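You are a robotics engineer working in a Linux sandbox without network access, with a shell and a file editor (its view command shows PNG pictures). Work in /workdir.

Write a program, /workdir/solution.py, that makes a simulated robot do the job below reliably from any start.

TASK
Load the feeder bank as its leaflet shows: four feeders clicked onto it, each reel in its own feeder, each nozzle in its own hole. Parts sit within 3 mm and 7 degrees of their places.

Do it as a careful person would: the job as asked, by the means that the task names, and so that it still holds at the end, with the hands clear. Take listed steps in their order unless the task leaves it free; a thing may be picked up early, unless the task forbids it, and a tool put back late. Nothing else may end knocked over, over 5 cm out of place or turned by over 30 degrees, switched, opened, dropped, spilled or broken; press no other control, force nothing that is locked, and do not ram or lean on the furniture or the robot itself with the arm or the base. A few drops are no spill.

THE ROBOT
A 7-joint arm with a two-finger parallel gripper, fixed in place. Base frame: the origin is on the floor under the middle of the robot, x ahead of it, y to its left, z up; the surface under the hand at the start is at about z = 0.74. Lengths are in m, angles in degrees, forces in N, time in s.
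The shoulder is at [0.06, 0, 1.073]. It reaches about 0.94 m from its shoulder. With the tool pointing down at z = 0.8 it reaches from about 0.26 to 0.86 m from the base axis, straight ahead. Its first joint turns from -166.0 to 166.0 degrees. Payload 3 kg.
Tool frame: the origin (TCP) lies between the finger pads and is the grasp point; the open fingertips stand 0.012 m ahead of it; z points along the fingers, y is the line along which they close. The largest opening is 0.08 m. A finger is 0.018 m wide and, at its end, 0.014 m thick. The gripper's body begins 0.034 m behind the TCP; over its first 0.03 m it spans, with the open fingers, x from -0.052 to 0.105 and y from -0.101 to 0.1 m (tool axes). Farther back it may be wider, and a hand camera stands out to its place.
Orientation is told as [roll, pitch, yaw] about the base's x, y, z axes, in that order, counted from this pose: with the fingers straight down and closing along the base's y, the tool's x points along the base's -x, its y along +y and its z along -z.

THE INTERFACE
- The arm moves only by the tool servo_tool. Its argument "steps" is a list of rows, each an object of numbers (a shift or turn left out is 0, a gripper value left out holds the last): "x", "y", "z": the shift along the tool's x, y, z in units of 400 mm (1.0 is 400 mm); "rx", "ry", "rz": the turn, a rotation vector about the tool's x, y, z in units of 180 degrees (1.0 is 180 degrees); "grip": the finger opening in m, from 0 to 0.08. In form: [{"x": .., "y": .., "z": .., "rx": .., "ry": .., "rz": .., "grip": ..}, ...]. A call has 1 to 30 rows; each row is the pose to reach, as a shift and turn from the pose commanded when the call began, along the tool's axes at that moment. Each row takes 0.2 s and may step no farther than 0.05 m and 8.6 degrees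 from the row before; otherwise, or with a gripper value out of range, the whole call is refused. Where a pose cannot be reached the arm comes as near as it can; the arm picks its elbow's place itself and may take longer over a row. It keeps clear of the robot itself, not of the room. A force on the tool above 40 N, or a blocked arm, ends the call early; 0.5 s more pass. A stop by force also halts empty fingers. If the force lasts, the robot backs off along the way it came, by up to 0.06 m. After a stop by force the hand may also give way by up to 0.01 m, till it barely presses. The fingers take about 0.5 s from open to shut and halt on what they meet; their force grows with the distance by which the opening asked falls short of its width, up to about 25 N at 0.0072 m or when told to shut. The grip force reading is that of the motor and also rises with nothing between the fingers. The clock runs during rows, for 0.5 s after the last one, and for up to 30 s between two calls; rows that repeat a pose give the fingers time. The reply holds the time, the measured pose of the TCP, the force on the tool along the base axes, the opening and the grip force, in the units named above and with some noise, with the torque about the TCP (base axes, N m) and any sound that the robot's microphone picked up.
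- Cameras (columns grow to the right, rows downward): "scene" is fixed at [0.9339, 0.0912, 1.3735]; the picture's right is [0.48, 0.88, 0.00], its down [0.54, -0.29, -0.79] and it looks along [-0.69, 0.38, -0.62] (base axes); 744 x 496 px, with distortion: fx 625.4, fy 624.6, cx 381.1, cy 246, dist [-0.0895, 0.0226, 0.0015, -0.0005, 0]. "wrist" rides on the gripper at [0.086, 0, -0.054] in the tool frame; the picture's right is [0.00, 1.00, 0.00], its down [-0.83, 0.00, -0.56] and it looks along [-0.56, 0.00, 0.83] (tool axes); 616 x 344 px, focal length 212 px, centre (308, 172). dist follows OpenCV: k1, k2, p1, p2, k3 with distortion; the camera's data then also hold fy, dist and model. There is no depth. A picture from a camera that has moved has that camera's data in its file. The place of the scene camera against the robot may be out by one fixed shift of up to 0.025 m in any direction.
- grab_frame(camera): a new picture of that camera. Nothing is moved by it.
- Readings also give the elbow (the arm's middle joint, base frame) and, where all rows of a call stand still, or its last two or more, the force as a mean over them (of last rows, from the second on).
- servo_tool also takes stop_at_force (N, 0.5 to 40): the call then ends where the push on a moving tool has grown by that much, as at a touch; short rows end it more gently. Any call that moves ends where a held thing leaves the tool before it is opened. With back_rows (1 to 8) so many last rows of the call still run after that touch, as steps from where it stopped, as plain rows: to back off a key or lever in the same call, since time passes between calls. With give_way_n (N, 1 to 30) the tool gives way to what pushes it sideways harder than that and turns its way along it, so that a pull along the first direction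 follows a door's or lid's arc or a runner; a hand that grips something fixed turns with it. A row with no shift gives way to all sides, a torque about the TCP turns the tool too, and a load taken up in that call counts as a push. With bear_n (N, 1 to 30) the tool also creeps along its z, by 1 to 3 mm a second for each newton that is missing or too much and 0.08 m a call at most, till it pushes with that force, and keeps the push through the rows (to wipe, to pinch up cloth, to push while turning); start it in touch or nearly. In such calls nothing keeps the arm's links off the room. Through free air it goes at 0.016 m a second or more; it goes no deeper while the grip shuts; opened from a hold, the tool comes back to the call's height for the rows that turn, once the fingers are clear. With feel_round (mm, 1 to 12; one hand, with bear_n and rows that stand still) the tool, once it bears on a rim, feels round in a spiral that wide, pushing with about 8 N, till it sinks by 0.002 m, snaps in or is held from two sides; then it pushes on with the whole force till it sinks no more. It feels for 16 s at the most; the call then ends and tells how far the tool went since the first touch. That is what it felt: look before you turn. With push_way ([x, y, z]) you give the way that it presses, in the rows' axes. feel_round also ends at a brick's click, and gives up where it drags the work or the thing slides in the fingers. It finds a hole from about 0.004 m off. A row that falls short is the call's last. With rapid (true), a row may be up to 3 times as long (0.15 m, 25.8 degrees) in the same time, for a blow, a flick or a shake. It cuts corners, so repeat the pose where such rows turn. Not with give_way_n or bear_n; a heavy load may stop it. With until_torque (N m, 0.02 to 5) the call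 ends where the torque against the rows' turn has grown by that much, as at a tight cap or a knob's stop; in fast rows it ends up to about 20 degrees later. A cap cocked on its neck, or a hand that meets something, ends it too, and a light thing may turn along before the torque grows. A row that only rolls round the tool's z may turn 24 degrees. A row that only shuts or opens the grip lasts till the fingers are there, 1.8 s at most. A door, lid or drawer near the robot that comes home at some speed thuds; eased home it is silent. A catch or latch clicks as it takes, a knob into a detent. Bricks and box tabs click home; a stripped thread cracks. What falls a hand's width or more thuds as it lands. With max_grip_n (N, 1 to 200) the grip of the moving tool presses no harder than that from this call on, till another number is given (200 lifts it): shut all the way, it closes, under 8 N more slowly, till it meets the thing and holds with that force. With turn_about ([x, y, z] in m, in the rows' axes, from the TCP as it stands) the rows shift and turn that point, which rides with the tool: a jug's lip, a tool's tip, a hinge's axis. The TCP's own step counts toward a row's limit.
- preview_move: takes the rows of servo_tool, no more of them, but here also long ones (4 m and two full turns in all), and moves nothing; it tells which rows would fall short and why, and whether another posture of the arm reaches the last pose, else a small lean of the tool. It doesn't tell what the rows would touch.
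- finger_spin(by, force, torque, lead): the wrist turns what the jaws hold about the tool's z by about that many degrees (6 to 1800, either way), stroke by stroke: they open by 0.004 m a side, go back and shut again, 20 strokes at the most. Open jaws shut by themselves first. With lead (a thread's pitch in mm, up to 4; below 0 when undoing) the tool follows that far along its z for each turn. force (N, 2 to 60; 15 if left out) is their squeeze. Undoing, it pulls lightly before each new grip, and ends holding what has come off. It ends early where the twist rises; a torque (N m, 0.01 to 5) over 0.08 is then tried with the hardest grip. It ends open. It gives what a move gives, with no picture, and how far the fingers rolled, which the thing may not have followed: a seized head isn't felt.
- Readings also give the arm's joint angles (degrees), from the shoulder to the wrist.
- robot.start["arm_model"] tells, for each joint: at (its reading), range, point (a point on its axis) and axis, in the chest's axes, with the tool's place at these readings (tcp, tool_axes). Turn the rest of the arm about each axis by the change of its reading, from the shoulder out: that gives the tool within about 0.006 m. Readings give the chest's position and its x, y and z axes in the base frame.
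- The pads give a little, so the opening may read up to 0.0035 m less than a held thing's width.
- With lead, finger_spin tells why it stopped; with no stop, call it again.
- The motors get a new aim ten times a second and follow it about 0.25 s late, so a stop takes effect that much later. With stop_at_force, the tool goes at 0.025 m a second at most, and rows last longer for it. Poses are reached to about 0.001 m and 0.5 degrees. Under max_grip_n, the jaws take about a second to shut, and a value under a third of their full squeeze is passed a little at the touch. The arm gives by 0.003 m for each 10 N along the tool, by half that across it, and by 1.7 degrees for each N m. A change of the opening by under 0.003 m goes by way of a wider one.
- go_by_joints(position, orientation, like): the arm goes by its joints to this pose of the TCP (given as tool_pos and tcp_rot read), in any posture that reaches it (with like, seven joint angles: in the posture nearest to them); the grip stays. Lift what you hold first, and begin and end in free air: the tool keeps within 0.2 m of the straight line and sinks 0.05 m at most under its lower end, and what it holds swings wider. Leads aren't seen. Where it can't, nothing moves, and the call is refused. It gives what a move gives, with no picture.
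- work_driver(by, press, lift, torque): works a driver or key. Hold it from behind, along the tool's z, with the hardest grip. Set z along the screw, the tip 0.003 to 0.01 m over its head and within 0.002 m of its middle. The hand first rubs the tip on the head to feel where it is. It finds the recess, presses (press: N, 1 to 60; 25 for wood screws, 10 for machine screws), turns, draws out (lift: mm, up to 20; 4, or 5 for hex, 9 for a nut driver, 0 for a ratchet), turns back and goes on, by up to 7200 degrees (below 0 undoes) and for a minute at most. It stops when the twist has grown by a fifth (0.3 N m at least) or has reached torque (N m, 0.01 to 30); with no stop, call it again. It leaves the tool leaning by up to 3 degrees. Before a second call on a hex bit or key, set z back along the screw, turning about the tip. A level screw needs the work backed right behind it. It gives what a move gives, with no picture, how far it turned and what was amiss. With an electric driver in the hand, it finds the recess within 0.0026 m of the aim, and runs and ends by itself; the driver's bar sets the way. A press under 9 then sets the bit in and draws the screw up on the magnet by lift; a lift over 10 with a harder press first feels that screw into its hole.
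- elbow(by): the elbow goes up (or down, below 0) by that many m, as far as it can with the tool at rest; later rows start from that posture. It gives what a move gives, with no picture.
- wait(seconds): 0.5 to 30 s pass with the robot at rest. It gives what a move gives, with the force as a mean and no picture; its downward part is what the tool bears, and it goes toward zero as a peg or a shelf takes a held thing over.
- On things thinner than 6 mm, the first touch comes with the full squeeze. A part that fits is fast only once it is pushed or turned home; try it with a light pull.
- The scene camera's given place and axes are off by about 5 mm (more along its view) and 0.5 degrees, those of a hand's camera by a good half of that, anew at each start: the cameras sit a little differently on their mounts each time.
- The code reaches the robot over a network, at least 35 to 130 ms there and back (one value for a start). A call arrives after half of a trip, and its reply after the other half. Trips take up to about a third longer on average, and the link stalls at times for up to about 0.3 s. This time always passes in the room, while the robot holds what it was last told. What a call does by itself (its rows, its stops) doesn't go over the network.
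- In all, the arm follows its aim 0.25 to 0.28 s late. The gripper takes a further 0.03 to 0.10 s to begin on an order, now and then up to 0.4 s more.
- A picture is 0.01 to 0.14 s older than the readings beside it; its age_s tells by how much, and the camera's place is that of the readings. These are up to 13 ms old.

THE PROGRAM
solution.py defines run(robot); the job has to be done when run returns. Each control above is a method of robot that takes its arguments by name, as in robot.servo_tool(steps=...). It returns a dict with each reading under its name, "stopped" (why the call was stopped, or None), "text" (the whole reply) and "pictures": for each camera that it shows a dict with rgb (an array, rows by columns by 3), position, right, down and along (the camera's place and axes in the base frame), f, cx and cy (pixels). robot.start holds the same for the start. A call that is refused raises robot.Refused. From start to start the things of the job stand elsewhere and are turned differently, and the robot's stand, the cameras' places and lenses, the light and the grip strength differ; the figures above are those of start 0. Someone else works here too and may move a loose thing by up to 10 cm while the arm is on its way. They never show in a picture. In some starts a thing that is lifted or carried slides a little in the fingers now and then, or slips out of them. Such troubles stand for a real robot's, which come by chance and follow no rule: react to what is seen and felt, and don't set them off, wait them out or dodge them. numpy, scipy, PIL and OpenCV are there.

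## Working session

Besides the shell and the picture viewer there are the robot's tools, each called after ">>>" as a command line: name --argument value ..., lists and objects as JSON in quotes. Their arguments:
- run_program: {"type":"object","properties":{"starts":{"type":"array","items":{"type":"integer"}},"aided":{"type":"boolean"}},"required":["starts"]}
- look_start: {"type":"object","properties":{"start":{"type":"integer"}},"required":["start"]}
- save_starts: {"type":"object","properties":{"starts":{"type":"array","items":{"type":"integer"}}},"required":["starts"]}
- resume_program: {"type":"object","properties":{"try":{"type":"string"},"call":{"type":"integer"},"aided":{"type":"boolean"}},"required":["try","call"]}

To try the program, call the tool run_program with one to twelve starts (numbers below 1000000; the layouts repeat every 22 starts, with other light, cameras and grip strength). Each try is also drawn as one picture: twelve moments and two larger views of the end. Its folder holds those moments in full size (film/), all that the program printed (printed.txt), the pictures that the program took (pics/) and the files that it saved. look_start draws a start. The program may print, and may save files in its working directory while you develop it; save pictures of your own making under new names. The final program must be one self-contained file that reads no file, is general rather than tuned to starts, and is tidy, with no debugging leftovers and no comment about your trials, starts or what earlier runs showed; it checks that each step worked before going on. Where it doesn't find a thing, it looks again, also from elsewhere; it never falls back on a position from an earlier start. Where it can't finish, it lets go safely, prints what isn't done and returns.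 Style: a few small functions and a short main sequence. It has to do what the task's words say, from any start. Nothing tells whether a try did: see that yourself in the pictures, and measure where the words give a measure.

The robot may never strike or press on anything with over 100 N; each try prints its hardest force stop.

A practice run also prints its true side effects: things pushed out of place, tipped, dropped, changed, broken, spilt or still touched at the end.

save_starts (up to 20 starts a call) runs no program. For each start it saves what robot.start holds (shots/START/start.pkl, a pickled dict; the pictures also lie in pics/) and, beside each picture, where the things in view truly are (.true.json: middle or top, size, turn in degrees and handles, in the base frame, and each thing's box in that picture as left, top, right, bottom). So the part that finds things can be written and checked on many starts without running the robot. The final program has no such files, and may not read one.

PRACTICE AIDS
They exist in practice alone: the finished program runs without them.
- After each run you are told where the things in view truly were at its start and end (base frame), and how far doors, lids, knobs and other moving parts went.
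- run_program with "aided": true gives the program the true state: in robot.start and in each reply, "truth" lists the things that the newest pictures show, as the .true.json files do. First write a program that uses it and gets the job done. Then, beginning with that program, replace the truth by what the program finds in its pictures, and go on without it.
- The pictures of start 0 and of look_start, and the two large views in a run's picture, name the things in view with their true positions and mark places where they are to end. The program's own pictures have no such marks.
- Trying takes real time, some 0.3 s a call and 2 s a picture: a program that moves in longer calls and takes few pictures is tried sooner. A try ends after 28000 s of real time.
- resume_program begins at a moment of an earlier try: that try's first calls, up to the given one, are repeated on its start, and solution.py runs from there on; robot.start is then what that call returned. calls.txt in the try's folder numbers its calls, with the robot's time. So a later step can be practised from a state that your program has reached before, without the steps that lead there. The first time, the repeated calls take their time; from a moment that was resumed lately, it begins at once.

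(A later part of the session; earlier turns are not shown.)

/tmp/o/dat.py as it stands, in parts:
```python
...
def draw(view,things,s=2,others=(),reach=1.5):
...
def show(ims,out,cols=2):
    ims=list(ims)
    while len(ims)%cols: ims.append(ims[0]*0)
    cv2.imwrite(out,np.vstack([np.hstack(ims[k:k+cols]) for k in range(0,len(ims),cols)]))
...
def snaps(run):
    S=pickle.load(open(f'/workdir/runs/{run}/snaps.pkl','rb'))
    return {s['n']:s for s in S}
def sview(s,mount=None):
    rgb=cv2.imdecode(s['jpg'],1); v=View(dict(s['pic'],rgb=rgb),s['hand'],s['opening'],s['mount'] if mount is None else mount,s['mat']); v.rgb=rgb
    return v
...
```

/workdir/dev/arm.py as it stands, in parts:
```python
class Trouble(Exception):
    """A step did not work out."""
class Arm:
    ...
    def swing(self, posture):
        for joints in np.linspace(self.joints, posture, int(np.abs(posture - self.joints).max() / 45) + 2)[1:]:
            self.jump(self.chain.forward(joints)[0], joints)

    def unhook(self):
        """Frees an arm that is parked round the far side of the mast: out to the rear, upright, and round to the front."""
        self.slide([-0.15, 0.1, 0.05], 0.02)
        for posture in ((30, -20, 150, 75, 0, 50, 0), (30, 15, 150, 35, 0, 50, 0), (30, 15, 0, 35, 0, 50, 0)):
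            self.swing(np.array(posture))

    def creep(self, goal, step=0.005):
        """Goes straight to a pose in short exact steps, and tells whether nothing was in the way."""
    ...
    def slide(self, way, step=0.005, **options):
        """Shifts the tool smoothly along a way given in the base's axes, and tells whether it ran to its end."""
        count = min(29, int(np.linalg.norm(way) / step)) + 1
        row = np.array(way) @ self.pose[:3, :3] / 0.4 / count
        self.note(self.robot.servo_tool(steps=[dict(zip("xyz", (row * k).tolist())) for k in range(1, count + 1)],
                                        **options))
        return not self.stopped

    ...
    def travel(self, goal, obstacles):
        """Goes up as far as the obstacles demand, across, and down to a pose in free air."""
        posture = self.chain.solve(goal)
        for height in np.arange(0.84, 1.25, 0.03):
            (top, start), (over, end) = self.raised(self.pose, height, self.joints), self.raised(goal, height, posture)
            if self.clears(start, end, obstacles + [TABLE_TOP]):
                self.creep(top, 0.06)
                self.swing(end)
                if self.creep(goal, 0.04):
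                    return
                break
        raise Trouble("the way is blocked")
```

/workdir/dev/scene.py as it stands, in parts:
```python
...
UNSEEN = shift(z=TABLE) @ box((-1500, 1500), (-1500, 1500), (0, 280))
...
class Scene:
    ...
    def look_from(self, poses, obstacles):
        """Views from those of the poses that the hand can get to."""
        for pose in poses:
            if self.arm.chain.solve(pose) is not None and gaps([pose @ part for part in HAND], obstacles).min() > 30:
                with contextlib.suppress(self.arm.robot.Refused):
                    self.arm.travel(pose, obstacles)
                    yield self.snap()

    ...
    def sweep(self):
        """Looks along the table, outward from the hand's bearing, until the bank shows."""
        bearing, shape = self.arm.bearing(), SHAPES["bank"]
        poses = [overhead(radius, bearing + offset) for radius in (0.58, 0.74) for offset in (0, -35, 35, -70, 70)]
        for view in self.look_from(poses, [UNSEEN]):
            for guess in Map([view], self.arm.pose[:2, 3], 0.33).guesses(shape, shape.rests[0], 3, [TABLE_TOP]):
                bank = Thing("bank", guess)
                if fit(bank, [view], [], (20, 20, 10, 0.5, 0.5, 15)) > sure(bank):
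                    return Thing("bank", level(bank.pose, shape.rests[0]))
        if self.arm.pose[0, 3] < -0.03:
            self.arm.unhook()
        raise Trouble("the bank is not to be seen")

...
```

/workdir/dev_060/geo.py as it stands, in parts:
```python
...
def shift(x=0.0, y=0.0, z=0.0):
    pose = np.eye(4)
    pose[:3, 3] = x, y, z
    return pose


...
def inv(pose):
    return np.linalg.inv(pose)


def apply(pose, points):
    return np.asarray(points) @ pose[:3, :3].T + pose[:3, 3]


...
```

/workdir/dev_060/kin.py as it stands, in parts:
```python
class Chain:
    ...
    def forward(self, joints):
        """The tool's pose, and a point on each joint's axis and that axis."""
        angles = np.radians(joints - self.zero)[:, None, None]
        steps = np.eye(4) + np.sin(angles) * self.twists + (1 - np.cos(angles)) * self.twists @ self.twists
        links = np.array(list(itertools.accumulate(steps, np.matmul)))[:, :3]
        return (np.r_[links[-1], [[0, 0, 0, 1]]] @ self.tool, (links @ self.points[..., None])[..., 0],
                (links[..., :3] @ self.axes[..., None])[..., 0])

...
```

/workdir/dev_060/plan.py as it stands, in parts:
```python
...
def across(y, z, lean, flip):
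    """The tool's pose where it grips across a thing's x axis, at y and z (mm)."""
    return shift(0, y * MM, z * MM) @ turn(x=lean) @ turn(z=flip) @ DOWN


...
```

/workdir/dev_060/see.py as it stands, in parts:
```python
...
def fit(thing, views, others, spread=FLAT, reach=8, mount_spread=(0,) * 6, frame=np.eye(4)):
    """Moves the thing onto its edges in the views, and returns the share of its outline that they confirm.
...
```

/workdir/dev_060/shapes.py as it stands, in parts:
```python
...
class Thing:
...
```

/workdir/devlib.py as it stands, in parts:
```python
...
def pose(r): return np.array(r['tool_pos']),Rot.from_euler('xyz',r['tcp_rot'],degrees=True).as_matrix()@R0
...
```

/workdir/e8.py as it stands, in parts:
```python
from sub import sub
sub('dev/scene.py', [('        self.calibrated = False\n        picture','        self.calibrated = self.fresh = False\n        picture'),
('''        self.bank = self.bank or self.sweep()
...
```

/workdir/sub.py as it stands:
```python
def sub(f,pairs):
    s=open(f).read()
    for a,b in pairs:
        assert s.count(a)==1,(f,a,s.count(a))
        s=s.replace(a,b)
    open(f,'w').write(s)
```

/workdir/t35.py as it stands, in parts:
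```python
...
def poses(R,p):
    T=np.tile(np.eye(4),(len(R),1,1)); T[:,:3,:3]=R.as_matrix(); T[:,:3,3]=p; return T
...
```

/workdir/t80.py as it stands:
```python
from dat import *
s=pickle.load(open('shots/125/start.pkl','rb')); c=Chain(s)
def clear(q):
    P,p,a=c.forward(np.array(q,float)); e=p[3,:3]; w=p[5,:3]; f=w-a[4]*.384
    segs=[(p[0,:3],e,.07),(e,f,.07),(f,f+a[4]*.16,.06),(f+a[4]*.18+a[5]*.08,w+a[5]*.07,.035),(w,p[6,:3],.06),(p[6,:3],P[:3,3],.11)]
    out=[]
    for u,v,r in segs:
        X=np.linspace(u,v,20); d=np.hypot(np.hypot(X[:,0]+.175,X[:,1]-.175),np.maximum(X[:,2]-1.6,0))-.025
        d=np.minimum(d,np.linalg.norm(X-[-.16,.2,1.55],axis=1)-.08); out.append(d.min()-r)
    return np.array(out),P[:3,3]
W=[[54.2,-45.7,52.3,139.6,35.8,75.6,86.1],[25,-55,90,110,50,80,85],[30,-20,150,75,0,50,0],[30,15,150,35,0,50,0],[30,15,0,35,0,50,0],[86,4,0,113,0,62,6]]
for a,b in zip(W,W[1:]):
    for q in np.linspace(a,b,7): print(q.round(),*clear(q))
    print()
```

>>> run_program --starts '[125,37]' --aided true

```text
start 125: the program ran to its end; ended at 31 s after 26 calls; force stops 0; side effects: none; picture: runs/064_start125/film.png
truly, at the start (base frame, m): feeder bank middle [0.153, 0.629, 0.751], turned -55.0 degrees; mini reel middle [0.327, 0.518, 0.793], turned -45.0 degrees; mini reel middle [0.279, 0.566, 0.793], turned -45.0 degrees; mini reel middle [0.352, 0.494, 0.793], turned -45.0 degrees; mini reel middle [0.303, 0.542, 0.793], turned -45.0 degrees; placer nozzle middle [0.392, 0.45, 0.756], turned 17.0 degrees; placer nozzle middle [0.419, 0.505, 0.756], turned 105.0 degrees; tape feeder middle [0.005, 0.824, 0.772], turned -51.0 degrees; tape feeder middle [0.026, 0.797, 0.772], turned -51.0 degrees; tape feeder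 middle [0.048, 0.771, 0.772], turned -51.0 degrees; tape feeder middle [0.069, 0.744, 0.772], turned -51.0 degrees
truly, at the end (base frame, m): feeder bank middle [0.153, 0.629, 0.751], turned -55.0 degrees; mini reel middle [0.327, 0.518, 0.793], turned -45.0 degrees; mini reel middle [0.279, 0.566, 0.793], turned -45.0 degrees; mini reel middle [0.352, 0.494, 0.793], turned -45.0 degrees; mini reel middle [0.303, 0.542, 0.793], turned -45.0 degrees; placer nozzle middle [0.392, 0.45, 0.756], turned 17.0 degrees; placer nozzle middle [0.419, 0.505, 0.756], turned 105.0 degrees; tape feeder middle [0.005, 0.824, 0.772], turned -51.0 degrees; tape feeder middle [0.026, 0.797, 0.772], turned -51.0 degrees; tape feeder middle [0.048, 0.771, 0.772], turned -51.0 degrees; tape feeder middle [0.069, 0.744, 0.772], turned -51.0 degrees; reel stand middle [0.293, 0.508, 0.751], turned -45.0 degrees; feeder bank leaflet middle [0.309, 0.807, 0.873], turned -45.0 degrees
[ 54.2 -45.7  52.3 139.6  35.8  75.6  86.1]
[ 85.8 -25.9  35.9 126.1  24.4  72.6  57.7] [-0.25  0.35  1.17] [-0.3  0.1 -0.4]
[ 22.4 -30.9 118.7  77.7  25.7  72.1  27.5] [-0.59  0.28  1.2 ] [-0.1 -0.5  0.6]
[ 32.6 -20.8 146.4  74.5   1.9  50.7  -1. ] [-0.7  -0.06  1.3 ] [ 1.3 -0.4 -0.6]
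[ 29.7  15.3 150.8  35.9  -0.6  49.5   0.5] [-0.19  0.11  1.93] [ 0.1 -0.4  0.3]
[ 29.2  15.4 113.7  36.   -0.2  49.3   0.3] [-0.11  0.37  1.87] [-0.1 -1.2 -0.4]
[30.8 16.  76.2 34.6 -2.3 50.4  0.6] [0.12 0.52 1.8 ] [-0.1  0.1  0.6]
[28.7 15.3 39.9 35.2 -1.2 49.8  0.2] [0.39 0.5  1.74] [-0.2 -1.3  0.8]
[27.4 14.6  4.2 35.8 -2.2 49.6  0.6] [0.6  0.31 1.72] [ 0.5  0.  -0.2]
the bank is not to be seen [27.4 14.6  4.2 35.8 -2.2 49.6  0.6]
[26.1  5.5  5.1 79.5 -1.4 54.8  1.9] [0.65 0.35 1.39] [ 0.5  0.2 -0.2]
[ 24.7  -3.5   5.7 122.9   0.3  60.5   2.6] [0.51 0.27 1.07] [0.2 0.3 0.8]
[-6.000e+00 -4.500e+00 -2.400e+00  1.241e+02 -1.000e-01  6.040e+01
 -1.100e+00] [ 0.57 -0.08  1.07] [ 1.  -0.2 -1.2]
[ 13.1  -1.8  16.7 120.8   0.5  60.8   2. ] [0.53 0.27 1.07] [-0.6 -0.2 -0.5]
[ 63.4   1.2   4.6 117.2  -0.5  61.5   5.9] [0.27 0.51 1.07] [ 0.7  0.8 -0.2]
[0.147 0.623 0.762] [ 63.4   1.2   4.6 117.2  -0.5  61.5   5.9]

start 37: the program ran to its end; ended at 36 s after 27 calls; force stops 0; side effects: none; picture: runs/064_start37/film.png
truly, at the start (base frame, m): feeder bank middle [0.153, 0.629, 0.751], turned -55.0 degrees; mini reel middle [0.327, 0.518, 0.793], turned -45.0 degrees; mini reel middle [0.279, 0.566, 0.793], turned -45.0 degrees; mini reel middle [0.352, 0.494, 0.793], turned -45.0 degrees; mini reel middle [0.303, 0.542, 0.793], turned -45.0 degrees; placer nozzle middle [0.392, 0.45, 0.756], turned 17.0 degrees; placer nozzle middle [0.419, 0.505, 0.756], turned 105.0 degrees; tape feeder middle [0.005, 0.824, 0.772], turned -51.0 degrees; tape feeder middle [0.026, 0.797, 0.772], turned -51.0 degrees; tape feeder middle [0.048, 0.771, 0.772], turned -51.0 degrees; tape feeder middle [0.069, 0.744, 0.772], turned -51.0 degrees
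truly, at the end (base frame, m): feeder bank middle [0.153, 0.629, 0.751], turned -55.0 degrees; mini reel middle [0.327, 0.518, 0.793], turned -45.0 degrees; mini reel middle [0.279, 0.566, 0.793], turned -45.0 degrees; mini reel middle [0.352, 0.494, 0.793], turned -45.0 degrees; mini reel middle [0.303, 0.542, 0.793], turned -45.0 degrees; placer nozzle middle [0.392, 0.45, 0.756], turned 17.0 degrees; placer nozzle middle [0.419, 0.505, 0.756], turned 105.0 degrees; tape feeder middle [0.005, 0.824, 0.772], turned -51.0 degrees; tape feeder middle [0.026, 0.797, 0.772], turned -51.0 degrees; tape feeder middle [0.048, 0.771, 0.772], turned -51.0 degrees; tape feeder middle [0.069, 0.744, 0.772], turned -51.0 degrees; reel stand middle [0.293, 0.508, 0.751], turned -45.0 degrees; feeder bank leaflet middle [0.309, 0.807, 0.873], turned -45.0 degrees
[ 54.5 -47.   56.7 144.4  40.2  71.3  85.3]
[ 53.1 -49.7  54.6 141.4  39.7  76.6  84.5] [-0.13  0.35  1.08] [-0.9 -0.6  0. ]
[ 84.9 -28.7  37.6 127.3  26.9  73.4  56.7] [-0.25  0.34  1.17] [ 0.3 -0.4 -0.7]
[ 24.2 -29.7 118.8  78.6  24.7  71.6  27.7] [-0.59  0.26  1.2 ] [0.4 0.5 0.9]
[ 32.6 -20.8 146.4  74.7   2.1  50.3  -1. ] [-0.7  -0.06  1.3 ] [ 0.  -0.1  0.2]
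[ 30.3  15.  150.1  35.2  -0.7  49.9   0.3] [-0.19  0.11  1.93] [0.1 0.7 0.1]
[ 29.6  15.1 113.5  35.6  -1.1  49.7   0.7] [-0.11  0.37  1.87] [-0.1 -0.5 -0.9]
[27.3 15.2 78.5 36.3 -1.  49.5  0.3] [0.12 0.52 1.8 ] [0.5 0.1 0.6]
[26.1 14.6 42.8 36.7 -2.  49.4  0.9] [0.39 0.5  1.74] [ 0.9  0.4 -1. ]
[23.3 14.8 10.8 35.4 -5.3 50.2  1.6] [0.6  0.31 1.72] [ 0.1 -0.1 -0.5]
the bank is not to be seen [23.3 14.8 10.8 35.4 -5.3 50.2  1.6]
[21.7  5.8 11.  79.1 -3.4 55.3  2.7] [0.65 0.36 1.39] [-0.7 -0.2  0.3]
[ 19.9  -3.5  10.4 122.9   0.6  60.3   2.6] [0.51 0.27 1.07] [-0.2 -0.1 -0.5]
[  0.4  -4.6  -8.6 124.1  -0.9  60.3  -0.3] [ 0.57 -0.08  1.07] [-0.7 -0.3  0.1]
[ 1.870e+01 -1.800e+00  1.090e+01  1.208e+02  1.000e-01  6.070e+01
  2.000e+00] [0.53 0.27 1.07] [-0.4 -1.1 -0.2]
[ 37.6   1.5  30.5 117.1  -0.8  61.6   6.2] [0.27 0.51 1.07] [-0.6  0.3  0.5]
[0.15  0.625 0.762] [ 37.6   1.5  30.5 117.1  -0.8  61.6   6.2]
```

```bash
cd /workdir && head -12 runs/064_start125/calls.txt; cut -c1-170 runs/064_start125/log.txt | grep -v REFUSED | head; sed -i '/^W=/,$d' t80.py; cat >> t80.py <<'E'
print(clear([85.8,-25.9,35.9,126.1,24.4,72.6,57.7])); P,p,a=c.forward(np.array([85.8,-25.9,35.9,126.1,24.4,72.6,57.7])); print(p[3],p[5,:3]-a[4]*.384,p[5],a[5])
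E
python3 t80.py
```

```text
1 1.9 s go_by_joints
2 5.6 s servo_tool
3 7.2 s go_by_joints
4 8.7 s go_by_joints
5 11.3 s go_by_joints
6 13.9 s go_by_joints
7 15.6 s go_by_joints
8 17.5 s go_by_joints
9 19.4 s go_by_joints
10 21.4 s go_by_joints
11 23.4 s go_by_joints
12 23.4 s grab_frame
  21   23.4 FRAME ['stopped', 'text', 'taken', 'truth', 'pictures'] []
  21   23.4    fit bank  0.29/172 [-1.9 -0.6 2.4] [-0.0 0.0 1.1] TRUE[-7.7 584.4 -2.4] yaw-55.0 tilt0
  21   23.4    fit bank  0.27/172 [-1.2 -0.6 1.2] [0.0 -0.0 -0.3] TRUE[-584.1 -75.6 -1.1] yaw-55.0 tilt0
  21   23.4    fit bank  0.30/172 [-2.5 -0.3 0.2] [0.0 -0.0 -0.8] TRUE[-641.5 -81.8 0.1] yaw-55.0 tilt0
  23   25.8    fit bank  0.28/161 [2.3 0.3 -0.0] [-0.0 0.0 0.3] TRUE[-161.5 569.9 0.1] yaw-55.0 tilt0
  23   25.8    fit bank  0.25/172 [1.3 -2.8 2.6] [0.0 -0.0 -0.2] TRUE[-314.5 -532.0 -2.3] yaw-55.0 tilt0
  23   25.8    fit bank  0.33/117 [-1.8 -0.3 2.9] [-0.0 -0.0 -0.7] TRUE[231.0 511.8 -2.8] yaw-55.0 tilt0
  24   28.2    . go_by [525.8 267.4 1070.3] F [-0.6 -0.2 -0.5] w 0.08 []  posture off 18
  26   30.4    fit bank  0.86/172 [1.6 -0.1 3.4] [-0.0 0.0 1.1] TRUE[-1.9 8.1 -3.4] yaw-55.0 tilt0
  26   30.4 END cpu2
(array([ 0.2 ,  0.16,  0.05, -0.02,  0.01,  0.05]), array([-0.25,  0.35,  1.17]))
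[ 0.01 -0.07  1.39] [-0.02 -0.07  1.46] [-0.18  0.27  1.37] [-0.91 -0.38  0.15]
```

View /workdir/runs/064_start125/film.png

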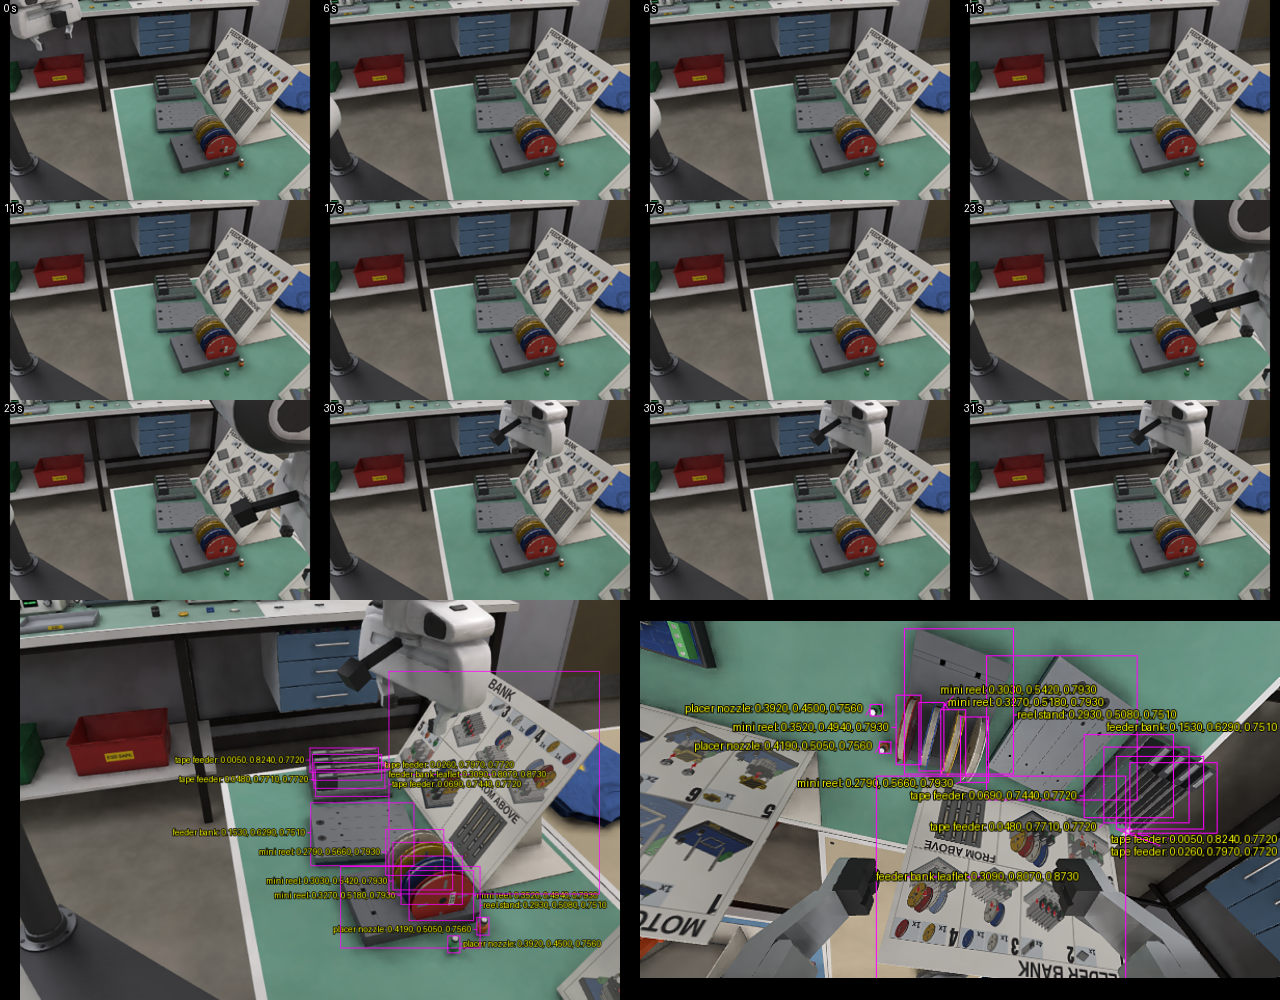

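```bash
cd /workdir && python3 - <<'E'
from sub import sub
sub('dev/arm.py',[('''    def unhook(self):
        """Frees an arm that is parked round the far side of the mast: out to the rear, upright, and round to the front."""
        self.slide([-0.15, 0.1, 0.05], 0.02)
        for posture in ((30, -20, 150, 75, 0, 50, 0), (30, 15, 150, 35, 0, 50, 0), (30, 15, 0, 35, 0, 50, 0)):
            self.swing(np.array(posture))

''',''),('''        raise Trouble("the way is blocked")
''','''        raise Trouble("the way is blocked")

    def unpark(self, goal, obstacles):
        """Sets out for a pose; by way of the rear and over the top if the arm is parked round the far side of the mast."""
        try:
            self.travel(goal, obstacles)
        except self.robot.Refused:
            if self.pose[0, 3] < 0:
                self.slide([-0.15, 0.1, 0.05], 0.02)
                for posture in ((30, -20, 150, 75, 0, 50, 0), (30, 15, 150, 35, 0, 50, 0), (30, 15, 0, 35, 0, 50, 0)):
                    self.swing(np.array(posture))
''')])
sub('dev/scene.py',[('''        if self.arm.pose[0, 3] < -0.03:
            self.arm.unhook()
''',''),('''        for view in self.look_from(poses, [UNSEEN]):
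            for guess''','''        self.arm.unpark(poses[0], [UNSEEN])
        for view in self.look_from(poses, [UNSEEN]):
            for guess''')])
E
for f in $(grep -l 'SEARCH .*nozzle' runs/0[3456]*/log.txt); do echo == $f; grep 'nozzle' $f | grep 'SEARCHED\|PROP\|ASIDE\|MOUNT\|TROUBLE\|PUSH' | awk 'f||/TROUBLE/{f=1;print}' | sed 's/cpu.*//; s/\[.\(mount\|pick\|fill\|set_aside\|prop_up\).*//; s/ nozzle//' | cut -c13-110 | head -12; done
```

```text
== runs/048_start75/log.txt
TROUBLE mount the green is not between the fingers 
SEARCHED green 0.76 [892.2 -106.0 749.5] yaw-75.3 up[0.01 0.99 -0.16] TRUE[-0.2 0.8 -1.6] yaw119.0
TROUBLE fill no green can be taken to its place 
SEARCHED green 0.77 [891.9 -106.0 750.5] yaw-72.6 up[0.00 0.98 -0.18] TRUE[-0.4 0.2 -1.2] yaw119.0
TROUBLE fill no green can be taken to its place 
SEARCHED green 0.77 [892.1 -106.3 749.6] yaw-73.1 up[0.00 0.98 -0.17] TRUE[0.0 0.9 -1.4] yaw119.0 
TROUBLE fill no green can be taken to its place 
== runs/048_start77/log.txt
TROUBLE set_aside the green is not between the fingers 
SEARCHED green 0.79 [548.6 332.6 749.2] yaw-214.5 up[0.00 1.00 -0.09] TRUE[0.0 0.2 -0.7] yaw145.0 
== runs/048_start78/log.txt
TROUBLE mount the green is not between the fingers 
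SEARCHED green 0.68 [760.4 389.0 743.6] yaw-254.9 up[0.01 0.95 0.32] TRUE[-0.1 0.0 -2.3] yaw-80.0 
ASIDE green cost 5.9 w16 g[-0 9 16] lean 7/20 to [443 354 750] 
TROUBLE set_aside the green is not where it should be 
SEARCHED green 0.79 [434.3 356.9 745.6] yaw59.7 up[0.00 0.98 0.20] TRUE[-0.1 -0.6 -0.9] yaw-122.0 
MOUNT green cost 3.6 w8 g[0 6 37] lean 39/40 to [445 457 751] 
MOUNT orange cost 1.2 w8 g[-2 -1 36] lean 20/20 to [493 459 751] 
== runs/048_start81/log.txt
TROUBLE mount the green is not between the fingers 
SEARCHED green 0.72 [468.7 366.8 744.1] yaw34.2 up[-0.00 0.96 0.29] TRUE[0.6 -0.3 -1.8] yaw39.0 ti
MOUNT green cost 6.5 w8 g[0 6 37] lean 33/40 to [75 602 752] 
SEARCHED green 0.66 [90.0 603.6 767.9] yaw-83.1 up[0.00 0.99 0.17] TRUE[0.1 -0.5 -0.8] yaw94.0 til
MOUNT green cost 2.1 w8 g[0 3 36] lean 60/20 to [75 602 752] 
MOUNT orange cost 0.9 w8 g[0 0 34] lean 2/0 to [102 563 752] 
== runs/048_start83/log.txt
TROUBLE set_aside the green is not between the fingers 
SEARCHED green 0.83 [348.0 668.5 747.5] yaw49.7 up[0.00 0.99 0.11] TRUE[-0.5 -1.2 -0.9] yaw-131.0 
SEARCHED green 0.76 [347.8 668.3 747.3] yaw50.9 up[0.00 0.99 0.13] TRUE[-0.5 -1.3 -0.8] yaw-131.0 
SEARCHED green 0.66 [347.4 668.5 749.8] yaw-128.2 up[-0.00 1.00 -0.08] TRUE[-0.3 -0.6 -0.2] yaw-13
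TROUBLE fill no green can be taken to its place 
TROUBLE fill no green can be taken to its place 
TROUBLE fill no green can be taken to its place 
== runs/048_start84/log.txt
TROUBLE set_aside the green is not between the fingers 
SEARCHED green 0.79 [316.0 763.9 750.2] yaw21.9 up[0.00 0.99 -0.11] TRUE[0.3 -0.5 -0.6] yaw-156.0 
SEARCHED green 0.59 [315.8 763.5 750.1] yaw22.2 up[0.00 0.99 -0.10] TRUE[-0.1 -0.5 -0.2] yaw-156.0
SEARCHED green 0.67 [316.6 763.4 749.7] yaw23.7 up[0.00 1.00 -0.09] TRUE[0.0 -0.2 0.2] yaw-156.0 t
TROUBLE fill no green can be taken to its place 
TROUBLE fill no green can be taken to its place 
TROUBLE fill no green can be taken to its place 
== runs/049_start82/log.txt
TROUBLE mount the green is not between the fingers 
SEARCHED green 0.72 [596.3 523.5 748.9] yaw-190.5 up[-0.00 1.00 0.09] TRUE[0.0 -2.3 -0.4] yaw-9.0 
TROUBLE fill no green can be taken to its place 
SEARCHED green 0.73 [596.7 523.8 748.4] yaw-188.3 up[-0.00 0.99 0.13] TRUE[-0.2 -2.4 -0.8] yaw-9.0
TROUBLE fill no green can be taken to its place 
SEARCHED green 0.74 [596.4 523.5 747.0] yaw-187.8 up[0.00 0.99 0.16] TRUE[-0.3 -1.6 -0.3] yaw-9.0 
TROUBLE fill no green can be taken to its place 
== runs/049_start85/log.txt
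TROUBLE mount the green is not between the fingers 
SEARCHED green 0.69 [688.4 -19.5 771.5] yaw-263.6 up[-0.01 1.00 -0.07] TRUE[0.1 0.6 -0.6] yaw-88.0
ASIDE green cost 6.0 w32 g[0 9 15] lean 0/4 to [617 -110 750] 
PROP green cost 0.1 w16 g[0 8 11] lean 0/0 to [827 -76 757] 
MOUNT green cost 0.9 w8 g[0 0 34] lean 0/0 to [542 69 752] 
MOUNT orange cost 0.9 w8 g[0 0 34] lean 1/0 to [577 36 752] 
== runs/054_start115/log.txt
== runs/056_start114/log.txt
TROUBLE fill no orange can be taken to its place 
TROUBLE fill no green can be taken to its place 
TROUBLE fill no green can be taken to its place 
TROUBLE fill no green can be taken to its place 
TROUBLE fill no green can be taken to its place 
== runs/060_start147/log.txt
TROUBLE mount the orange is not between the fingers 
SEARCHED orange 0.76 [418.5 506.3 750.4] yaw-201.7 up[-0.00 1.00 -0.07]  
PROP orange cost 1.3 w16 g[0 8 11] lean 4/0 to [211 425 757] 
TROUBLE prop_up the orange is not where it should be 
SEARCHED orange 0.75 [402.1 352.4 742.1] yaw-180.9 up[-0.00 0.91 0.42]  
MOUNT orange cost 6.8 w8 g[0 6 37] lean 25/40 to [101 564 752] 
TROUBLE pick the fingers have not closed on the orange 
SEARCHED orange 0.78 [401.3 335.4 742.9] yaw-180.8 up[-0.01 0.93 0.37]  
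MOUNT orange cost 7.4 w8 g[-1 6 37] lean 31/40 to [100 564 751] 
TROUBLE pick the fingers have not closed on the orange 
TROUBLE fill no orange can be taken to its place 
TROUBLE fill no orange can be taken to its place 
```

```bash
cd /workdir && sed -n '1,175p' dev/see.py; grep -l 'PROP' runs/*/log.txt
```

```text
MAT = np.array([0.665, 0.935, 0.79])
HUES = {"red": (20, 12, 0.15), "orange": (57, 8, 0.2), "yellow": (78, 7, 0.25), "green": (168, 12, 0.38),
        "blue": (255, 20, 0.1)}
CHROMA = np.array([1 + 0.5j, -1 + 0.5j, -1j])


def mat_colour(rgb):
    """The colour of the green mat in this light; None if little of it shows."""
    green = np.abs(np.log(rgb + 8.0) @ CHROMA + 0.33) < 0.2
    return np.median(rgb[green], 0) if green.mean() > 0.03 else None


def channels(rgb, mat):
    """Brightness and how much each pixel looks like each colour, with the mat as the reference."""
    log = np.log(cv2.GaussianBlur(rgb.astype("f4"), (0, 0), 0.5) * (MAT / mat) + 0.065)
    light, chroma = log.mean(-1) / 0.35, log @ CHROMA
    found = {"light": light, "edge": light, "dark": -light, "grey": np.clip(1.15 - np.abs(chroma) / 0.27, 0, 1),
             "mat": np.clip(2 - np.abs(chroma + 0.33) / 0.06, 0, 1),
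             "white": np.clip(1.6 - np.abs(chroma - 0.02 - 0.1j) / 0.06, 0, 1) * np.clip(light + 2.5, 0, 1)}
    for name, (hue, width, least) in HUES.items():
        off = np.abs(np.angle(chroma * np.exp(-1j * np.radians(hue)), deg=True))
        found[name] = np.clip((np.abs(chroma) - least) / 0.3, 0, 1) * np.clip(2 - off / width, 0, 1)
    return {name: image.astype("f4") for name, image in found.items()}


class View:
    """A picture from the hand's camera, blank where the hand is in the way."""

    def __init__(self, picture, hand, opening, mount, mat):
        self.hand, self.pose, self.focal = hand, hand @ mount, picture["f"]
        self.centre = np.array([picture["cx"], picture["cy"]]) - 0.5
        self.images = channels(picture["rgb"], mat)
        blank = np.zeros(picture["rgb"].shape[:2], "u1")
        for part in fingers(opening):
            corners = self.project(apply(hand @ part, block(*[(-1000, 1000)] * 3)))
            cv2.fillConvexPoly(blank, cv2.convexHull(corners.astype("i4")), 1)
        blank[-24:] = 1
        for image in self.images.values():
            image[cv2.dilate(blank, np.ones((9, 9))) > 0] = np.nan

    def lens(self, local):
        return (self.focal * local[..., :2] / np.maximum(local[..., 2:], 0.005) + self.centre).astype("f4")

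    def project(self, points):
        return self.lens(apply(inv(self.pose), points))

    def sample(self, channel, points):
        return cv2.remap(self.images[channel], self.project(points), None, cv2.INTER_LINEAR, borderValue=np.nan)

    def flatten(self, channel, cells, size):
        """The channel on a plane, given as the matrix that takes (column, row, 1) to a point in the room."""
        lens = np.c_[np.eye(3, 2) * self.focal, [*self.centre, 1]]
        return cv2.warpPerspective(self.images[channel], lens @ inv(self.pose)[:3] @ cells, (size, size),
                                   flags=cv2.INTER_LINEAR | cv2.WARP_INVERSE_MAP, borderValue=np.nan)


def hidden(points, eye, boxes):
    """Which points lie behind one of the boxes."""
    boxes = np.array(boxes)
    back = inv(boxes)
    reach = np.maximum(1 - 1.2 * MM / np.linalg.norm(boxes[:, :3, :3], axis=1), 0.1)[:, None]
    start = points @ back[:, :3, :3].swapaxes(1, 2) + back[:, None, :3, 3]
    way = (eye - points) @ back[:, :3, :3].swapaxes(1, 2) + 1e-12
    ends = np.sort([(-reach - start) / way, (reach - start) / way], axis=0)
    return (np.maximum(ends[0].max(-1), 0) < np.minimum(ends[1].min(-1), 1)).any(0)


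def outline(corners, eye, spacing):
    """Points along a convex part's outline as seen from the eye, and the way inward at each."""
    rays = corners - eye
    frame = np.linalg.svd(rays.mean(0)[None])[2]
    flat = rays @ frame[1:].T / np.abs(rays @ frame[:1].T)
    ring = corners[cv2.convexHull(flat.astype("f4"), returnPoints=False)[:, 0]]
    sides = np.roll(ring, -1, 0) - ring
    lengths = np.linalg.norm(sides, axis=1)
    count = int(np.clip(lengths.sum() / spacing, 8, 60))
    along = np.interp((np.arange(count) + 0.5) / count * lengths.sum(), np.r_[0, lengths.cumsum()], range(len(ring) + 1))
    side = along.astype(int)
    points = ring[side] + sides[side] * (along % 1)[:, None]
    inward = np.cross(sides[side], points - eye)
    inward *= np.sign(((corners.mean(0) - points) * inward).sum(1, keepdims=True) + 1e-18)
    return points, inward / np.linalg.norm(inward, axis=1, keepdims=True)


def edges(thing, view, others, reach):
    """Rows of: a point of the outline, the way inward, how far that way the picture has the edge, its strength."""
    eye, rows, steps = view.pose[:3, 3], [], np.linspace(-1, 1, 21)
    for channel, corners in marks(thing.shape, thing.pose):
        points, inward = outline(corners, eye, 3 * MM)
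        pixel = np.linalg.norm(points - eye, axis=1) / view.focal
        span = np.maximum(reach, 2.5 * pixel)
        line = points[:, None] + inward[:, None] * (span[:, None] * steps)[..., None]
        tap = (inward * np.maximum(pixel, reach / 5)[:, None])[:, None]
        rise = view.sample(channel, line + tap) - view.sample(channel, line - tap)
        weight = np.nan_to_num(np.maximum(rise, 0) + 1e-6) * (1 - 0.6 * steps ** 2)
        near = np.abs(steps - steps[weight.argmax(1), None]) < 0.35
        peak = np.nan_to_num(np.maximum(rise, 0) + 1e-6) ** 2 * near
        offset = span * (peak @ steps) / (peak.sum(1) + 1e-20)
        strength = np.clip(np.where(near, rise, -1).max(1) / 0.7, 0, 1)
        rows.append(np.c_[points, inward, offset, strength, pixel][np.isfinite(rise[:, 7:14]).all(1)])
    rows = np.concatenate(rows)
    rows[:, 7] = np.nan_to_num(rows[:, 7])
    return rows[~hidden(rows[:, :3], eye, thing.boxes() + others)]


def taps(parts, boxes, eye, spacing, wide):
    """Along the outlines that the eye sees: the channel, and a point inside, one outside and one deeper inside."""
    names, triples = [], []
    for channel, corners in parts:
        points, inward = outline(corners, eye, spacing * (1 + (channel == "edge")))
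        room = ((corners.mean(0) - points) * inward).sum(1, keepdims=True)
        seen = ~hidden(points, eye, boxes) & (points[:, 2] < 0.12)
        triples += list(np.stack([points + np.minimum(room, k * wide) * inward for k in (1, -1, 3)], 1)[seen])
        names += [channel] * seen.sum()
    return np.array(names, str), np.reshape(triples, (-1, 3, 3))


def nudge(step):
    return shift(*step[:3]) @ turn(*np.degrees(step[3:]))


SNUG = (1, 1, 0.3, 0.1, 0.1, 1)
FLAT = (20, 20, 0.3, 0.1, 0.1, 15)
FREE = (20, 20, 5, 5, 5, 15)


def fit(thing, views, others, spread=FLAT, reach=8, mount_spread=(0,) * 6, frame=np.eye(4)):
    """Moves the thing onto its edges in the views, and returns the share of its outline that they confirm.

    The spreads (mm, degrees) tell how far the thing, along the frame's axes, and the camera's mount may be off.
    """
    scale = np.r_[spread, mount_spread] * np.tile(np.repeat([MM, np.radians(1)], 3), 2)
    middle = shift(*thing.middle() - frame[:3, 3]) @ frame
    start, mount, state = thing.pose, inv(views[0].hand) @ views[0].pose, np.zeros(12)
    for span in np.geomspace(reach, 1.5, 5) * MM:
        rows = [edges(thing, view, others, span) for view in views]
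        slopes = []
        for view, seen in zip(views, rows):
            points, inward, axes = seen[:, :3], seen[:, 3:6], view.pose[:3, :3]
            slopes.append(np.c_[inward @ frame[:3, :3], np.cross(points - thing.middle(), inward) @ frame[:3, :3],
                                -inward @ axes, -np.cross(points - view.pose[:3, 3], inward) @ axes])
        offset, strength, pixel = np.concatenate(rows)[:, 6:].T
        slopes, step = np.concatenate(slopes) * scale, np.zeros(12)
        for noise in np.geomspace(np.maximum(span, pixel), np.maximum(span / 4, pixel / 2), 5):
            weight = strength ** 2 / (1 + ((offset - slopes @ step) / noise) ** 2) ** 2 / (2 * noise) ** 2
            step = np.linalg.solve(slopes.T * weight @ slopes + np.eye(12), slopes.T @ (weight * offset) - state)
        state += step
        thing.pose = middle @ nudge((state * scale)[:6]) @ inv(middle) @ start
        for view in views:
            view.pose = view.hand @ mount @ nudge((state * scale)[6:])
    close = np.abs(offset - slopes @ step) < np.maximum(pixel, MM)
    thing.support, thing.in_view = (strength * close).sum() / (len(offset) + 15), len(offset)
    return thing.support


class Map:
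    """The views laid over one another on level planes round a point of the table."""

    CELL = 3 * MM
    MARGIN = 84

    def __init__(self, views, centre, radius, bench=None):
        self.views, self.planes, self.size = views, {}, int(2 * radius / self.CELL)
        self.corner = np.array([centre[0] - radius, centre[1] - radius, TABLE])
        points = np.dstack(np.indices((self.size,) * 2)) * self.CELL + self.corner[:2]
        self.reachable = (np.linalg.norm(points, axis=2) < 1.0) & (not bench or bench.inset(points) > -0.08)

    def plane(self, channel, level):
        if (channel, level) not in self.planes:
            origin = self.corner + np.array([-self.MARGIN, -self.MARGIN, level]) * self.CELL
            cells = np.c_[[0, self.CELL, 0, 0], [self.CELL, 0, 0, 0], [*origin, 1]]
            layers = np.array([view.flatten(channel, cells, self.size + 2 * self.MARGIN) for view in self.views])
            self.planes[channel, level] = np.nansum(layers, 0) / np.maximum(np.isfinite(layers).sum(0, "f4"), 1)
runs/024_start44/log.txt
runs/031_start62/log.txt
runs/039_start78/log.txt
runs/049_start85/log.txt
runs/060_start147/log.txt
```

```bash
cd /workdir && cat > t81.py <<'E'
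from dat import *
ims=[]
for run,col in (('031_start62',None),('039_start78','green'),('049_start85','green'),('060_start147','orange')):
    try: S=snaps(run)
    except Exception as e: print(run,e); continue
    col=col or [l for l in open(f'runs/{run}/log.txt') if 'PROP' in l][0].split()[3]
    for n,s in S.items():
        if .0135<s['opening']<.0165:
            v=sview(s); out=[]
            tr=[t for t in s['truth'] if t['name']=='placer nozzle' and np.linalg.norm(t['centre']-s['hand'][:3,3])<.03]
            best=None
            for tilt in range(15,66,5):
                t=Thing(col+' nozzle',s['hand']@inv(across(0,14,-tilt,90)@shift(-.002,0,-.008)))
                sc=fit(t,[v],[],(1.5,.5,1,.3,5,.3),3,frame=s['hand']); E=inv(s['hand'])@t.pose
                out.append(f"{tilt}>{np.degrees(np.arctan2(E[0,2],-E[2,2])):.0f}:{sc:.2f}")
                if best is None or sc>best.support: best=t
            print(run,n,s['opening'],[t['tilt'] for t in tr],*out, best.in_view, apply(inv(s['hand'])@best.pose,[0,0,.014])*1000)
            ims.append(draw(v,[best],5)[1000:1500,1270:1770])
show(ims,'v.png',4)
E
python3 t81.py
```

```text
031_start62 571 0.0148 [90] 15>15:0.04 20>19:0.13 25>25:0.00 30>30:0.03 35>36:0.08 40>39:0.08 45>45:0.09 50>50:0.12 55>56:0.22 60>58:0.25 65>67:0.14 13 [1.99 0.02 8.03]
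031_start62 589 0.0148 [3] 15>15:0.15 20>20:0.14 25>25:0.13 30>31:0.35 35>35:0.32 40>38:0.17 45>43:0.08 50>50:0.02 55>55:0.13 60>60:0.18 65>66:0.20 8 [ 2.79 -0.04  8.44]
031_start62 656 0.0145 [86] 15>14:0.13 20>20:0.05 25>26:0.14 30>29:0.14 35>35:0.05 40>40:0.08 45>45:0.17 50>50:0.04 55>56:0.17 60>60:0.17 65>64:0.12 8 [2.19 0.04 8.12]
031_start62 674 0.0145 [10] 15>15:0.07 20>20:0.05 25>25:0.01 30>30:0.00 35>37:0.18 40>41:0.17 45>44:0.17 50>49:0.41 55>55:0.02 60>60:0.00 65>65:0.00 14 [ 0.91 -0.05  7.4 ]
031_start62 733 0.0147 [94] 15>15:0.05 20>20:0.08 25>25:0.00 30>30:0.02 35>35:0.00 40>40:0.08 45>45:0.02 50>50:0.08 55>57:0.19 60>59:0.22 65>65:0.00 10 [2.18 0.   8.15]
031_start62 751 0.0146 [0] 15>15:0.14 20>20:0.13 25>25:0.14 30>31:0.23 35>35:0.32 40>38:0.29 45>43:0.26 50>50:0.16 55>56:0.16 60>59:0.17 65>65:0.12 7 [ 2.41 -0.    8.17]
039_start78 579 0.0149 [90] 15>15:0.13 20>19:0.16 25>25:0.08 30>30:0.06 35>36:0.10 40>40:0.07 45>45:0.09 50>50:0.07 55>55:0.20 60>59:0.15 65>68:0.25 10 [ 2.2  -0.01  8.07]
039_start78 599 0.0152 [1] 15>14:0.14 20>20:0.14 25>25:0.14 30>30:0.15 35>36:0.30 40>38:0.31 45>44:0.18 50>50:0.34 55>57:0.26 60>59:0.21 65>65:0.12 15 [ 3.   -0.03  8.54]
049_start85 798 0.0146 [90] 15>16:0.18 20>18:0.15 25>25:0.01 30>30:0.06 35>35:0.10 40>40:0.10 45>45:0.14 50>51:0.15 55>56:0.22 60>60:0.10 65>67:0.22 11 [ 2.21 -0.01  8.08]
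049_start85 815 0.015 [2] 15>15:0.19 20>20:0.18 25>25:0.14 30>30:0.19 35>35:0.29 40>38:0.15 45>45:0.04 50>50:0.02 55>56:0.22 60>59:0.23 65>66:0.19 8 [2.62 0.01 8.25]
060_start147 510 0.0144 [] 15>15:0.11 20>19:0.09 25>26:0.10 30>28:0.08 35>35:0.05 40>40:0.01 45>45:0.10 50>50:0.02 55>55:0.03 60>62:0.17 65>65:0.20 10 [ 1.96 -0.03  8.04]
060_start147 528 0.0149 [] 15>15:0.06 20>20:0.01 25>25:0.00 30>32:0.35 35>36:0.22 40>39:0.21 45>43:0.17 50>49:0.06 55>55:0.01 60>61:0.09 65>64:0.08 8 [ 2.65 -0.01  8.44]
060_start147 639 0.0158 [] 15>15:0.01 20>20:0.01 25>25:0.01 30>30:0.01 35>35:0.01 40>40:0.00 45>45:0.01 50>50:0.01 55>55:0.00 60>60:0.00 65>65:0.00 16 [2. 0. 8.]
```

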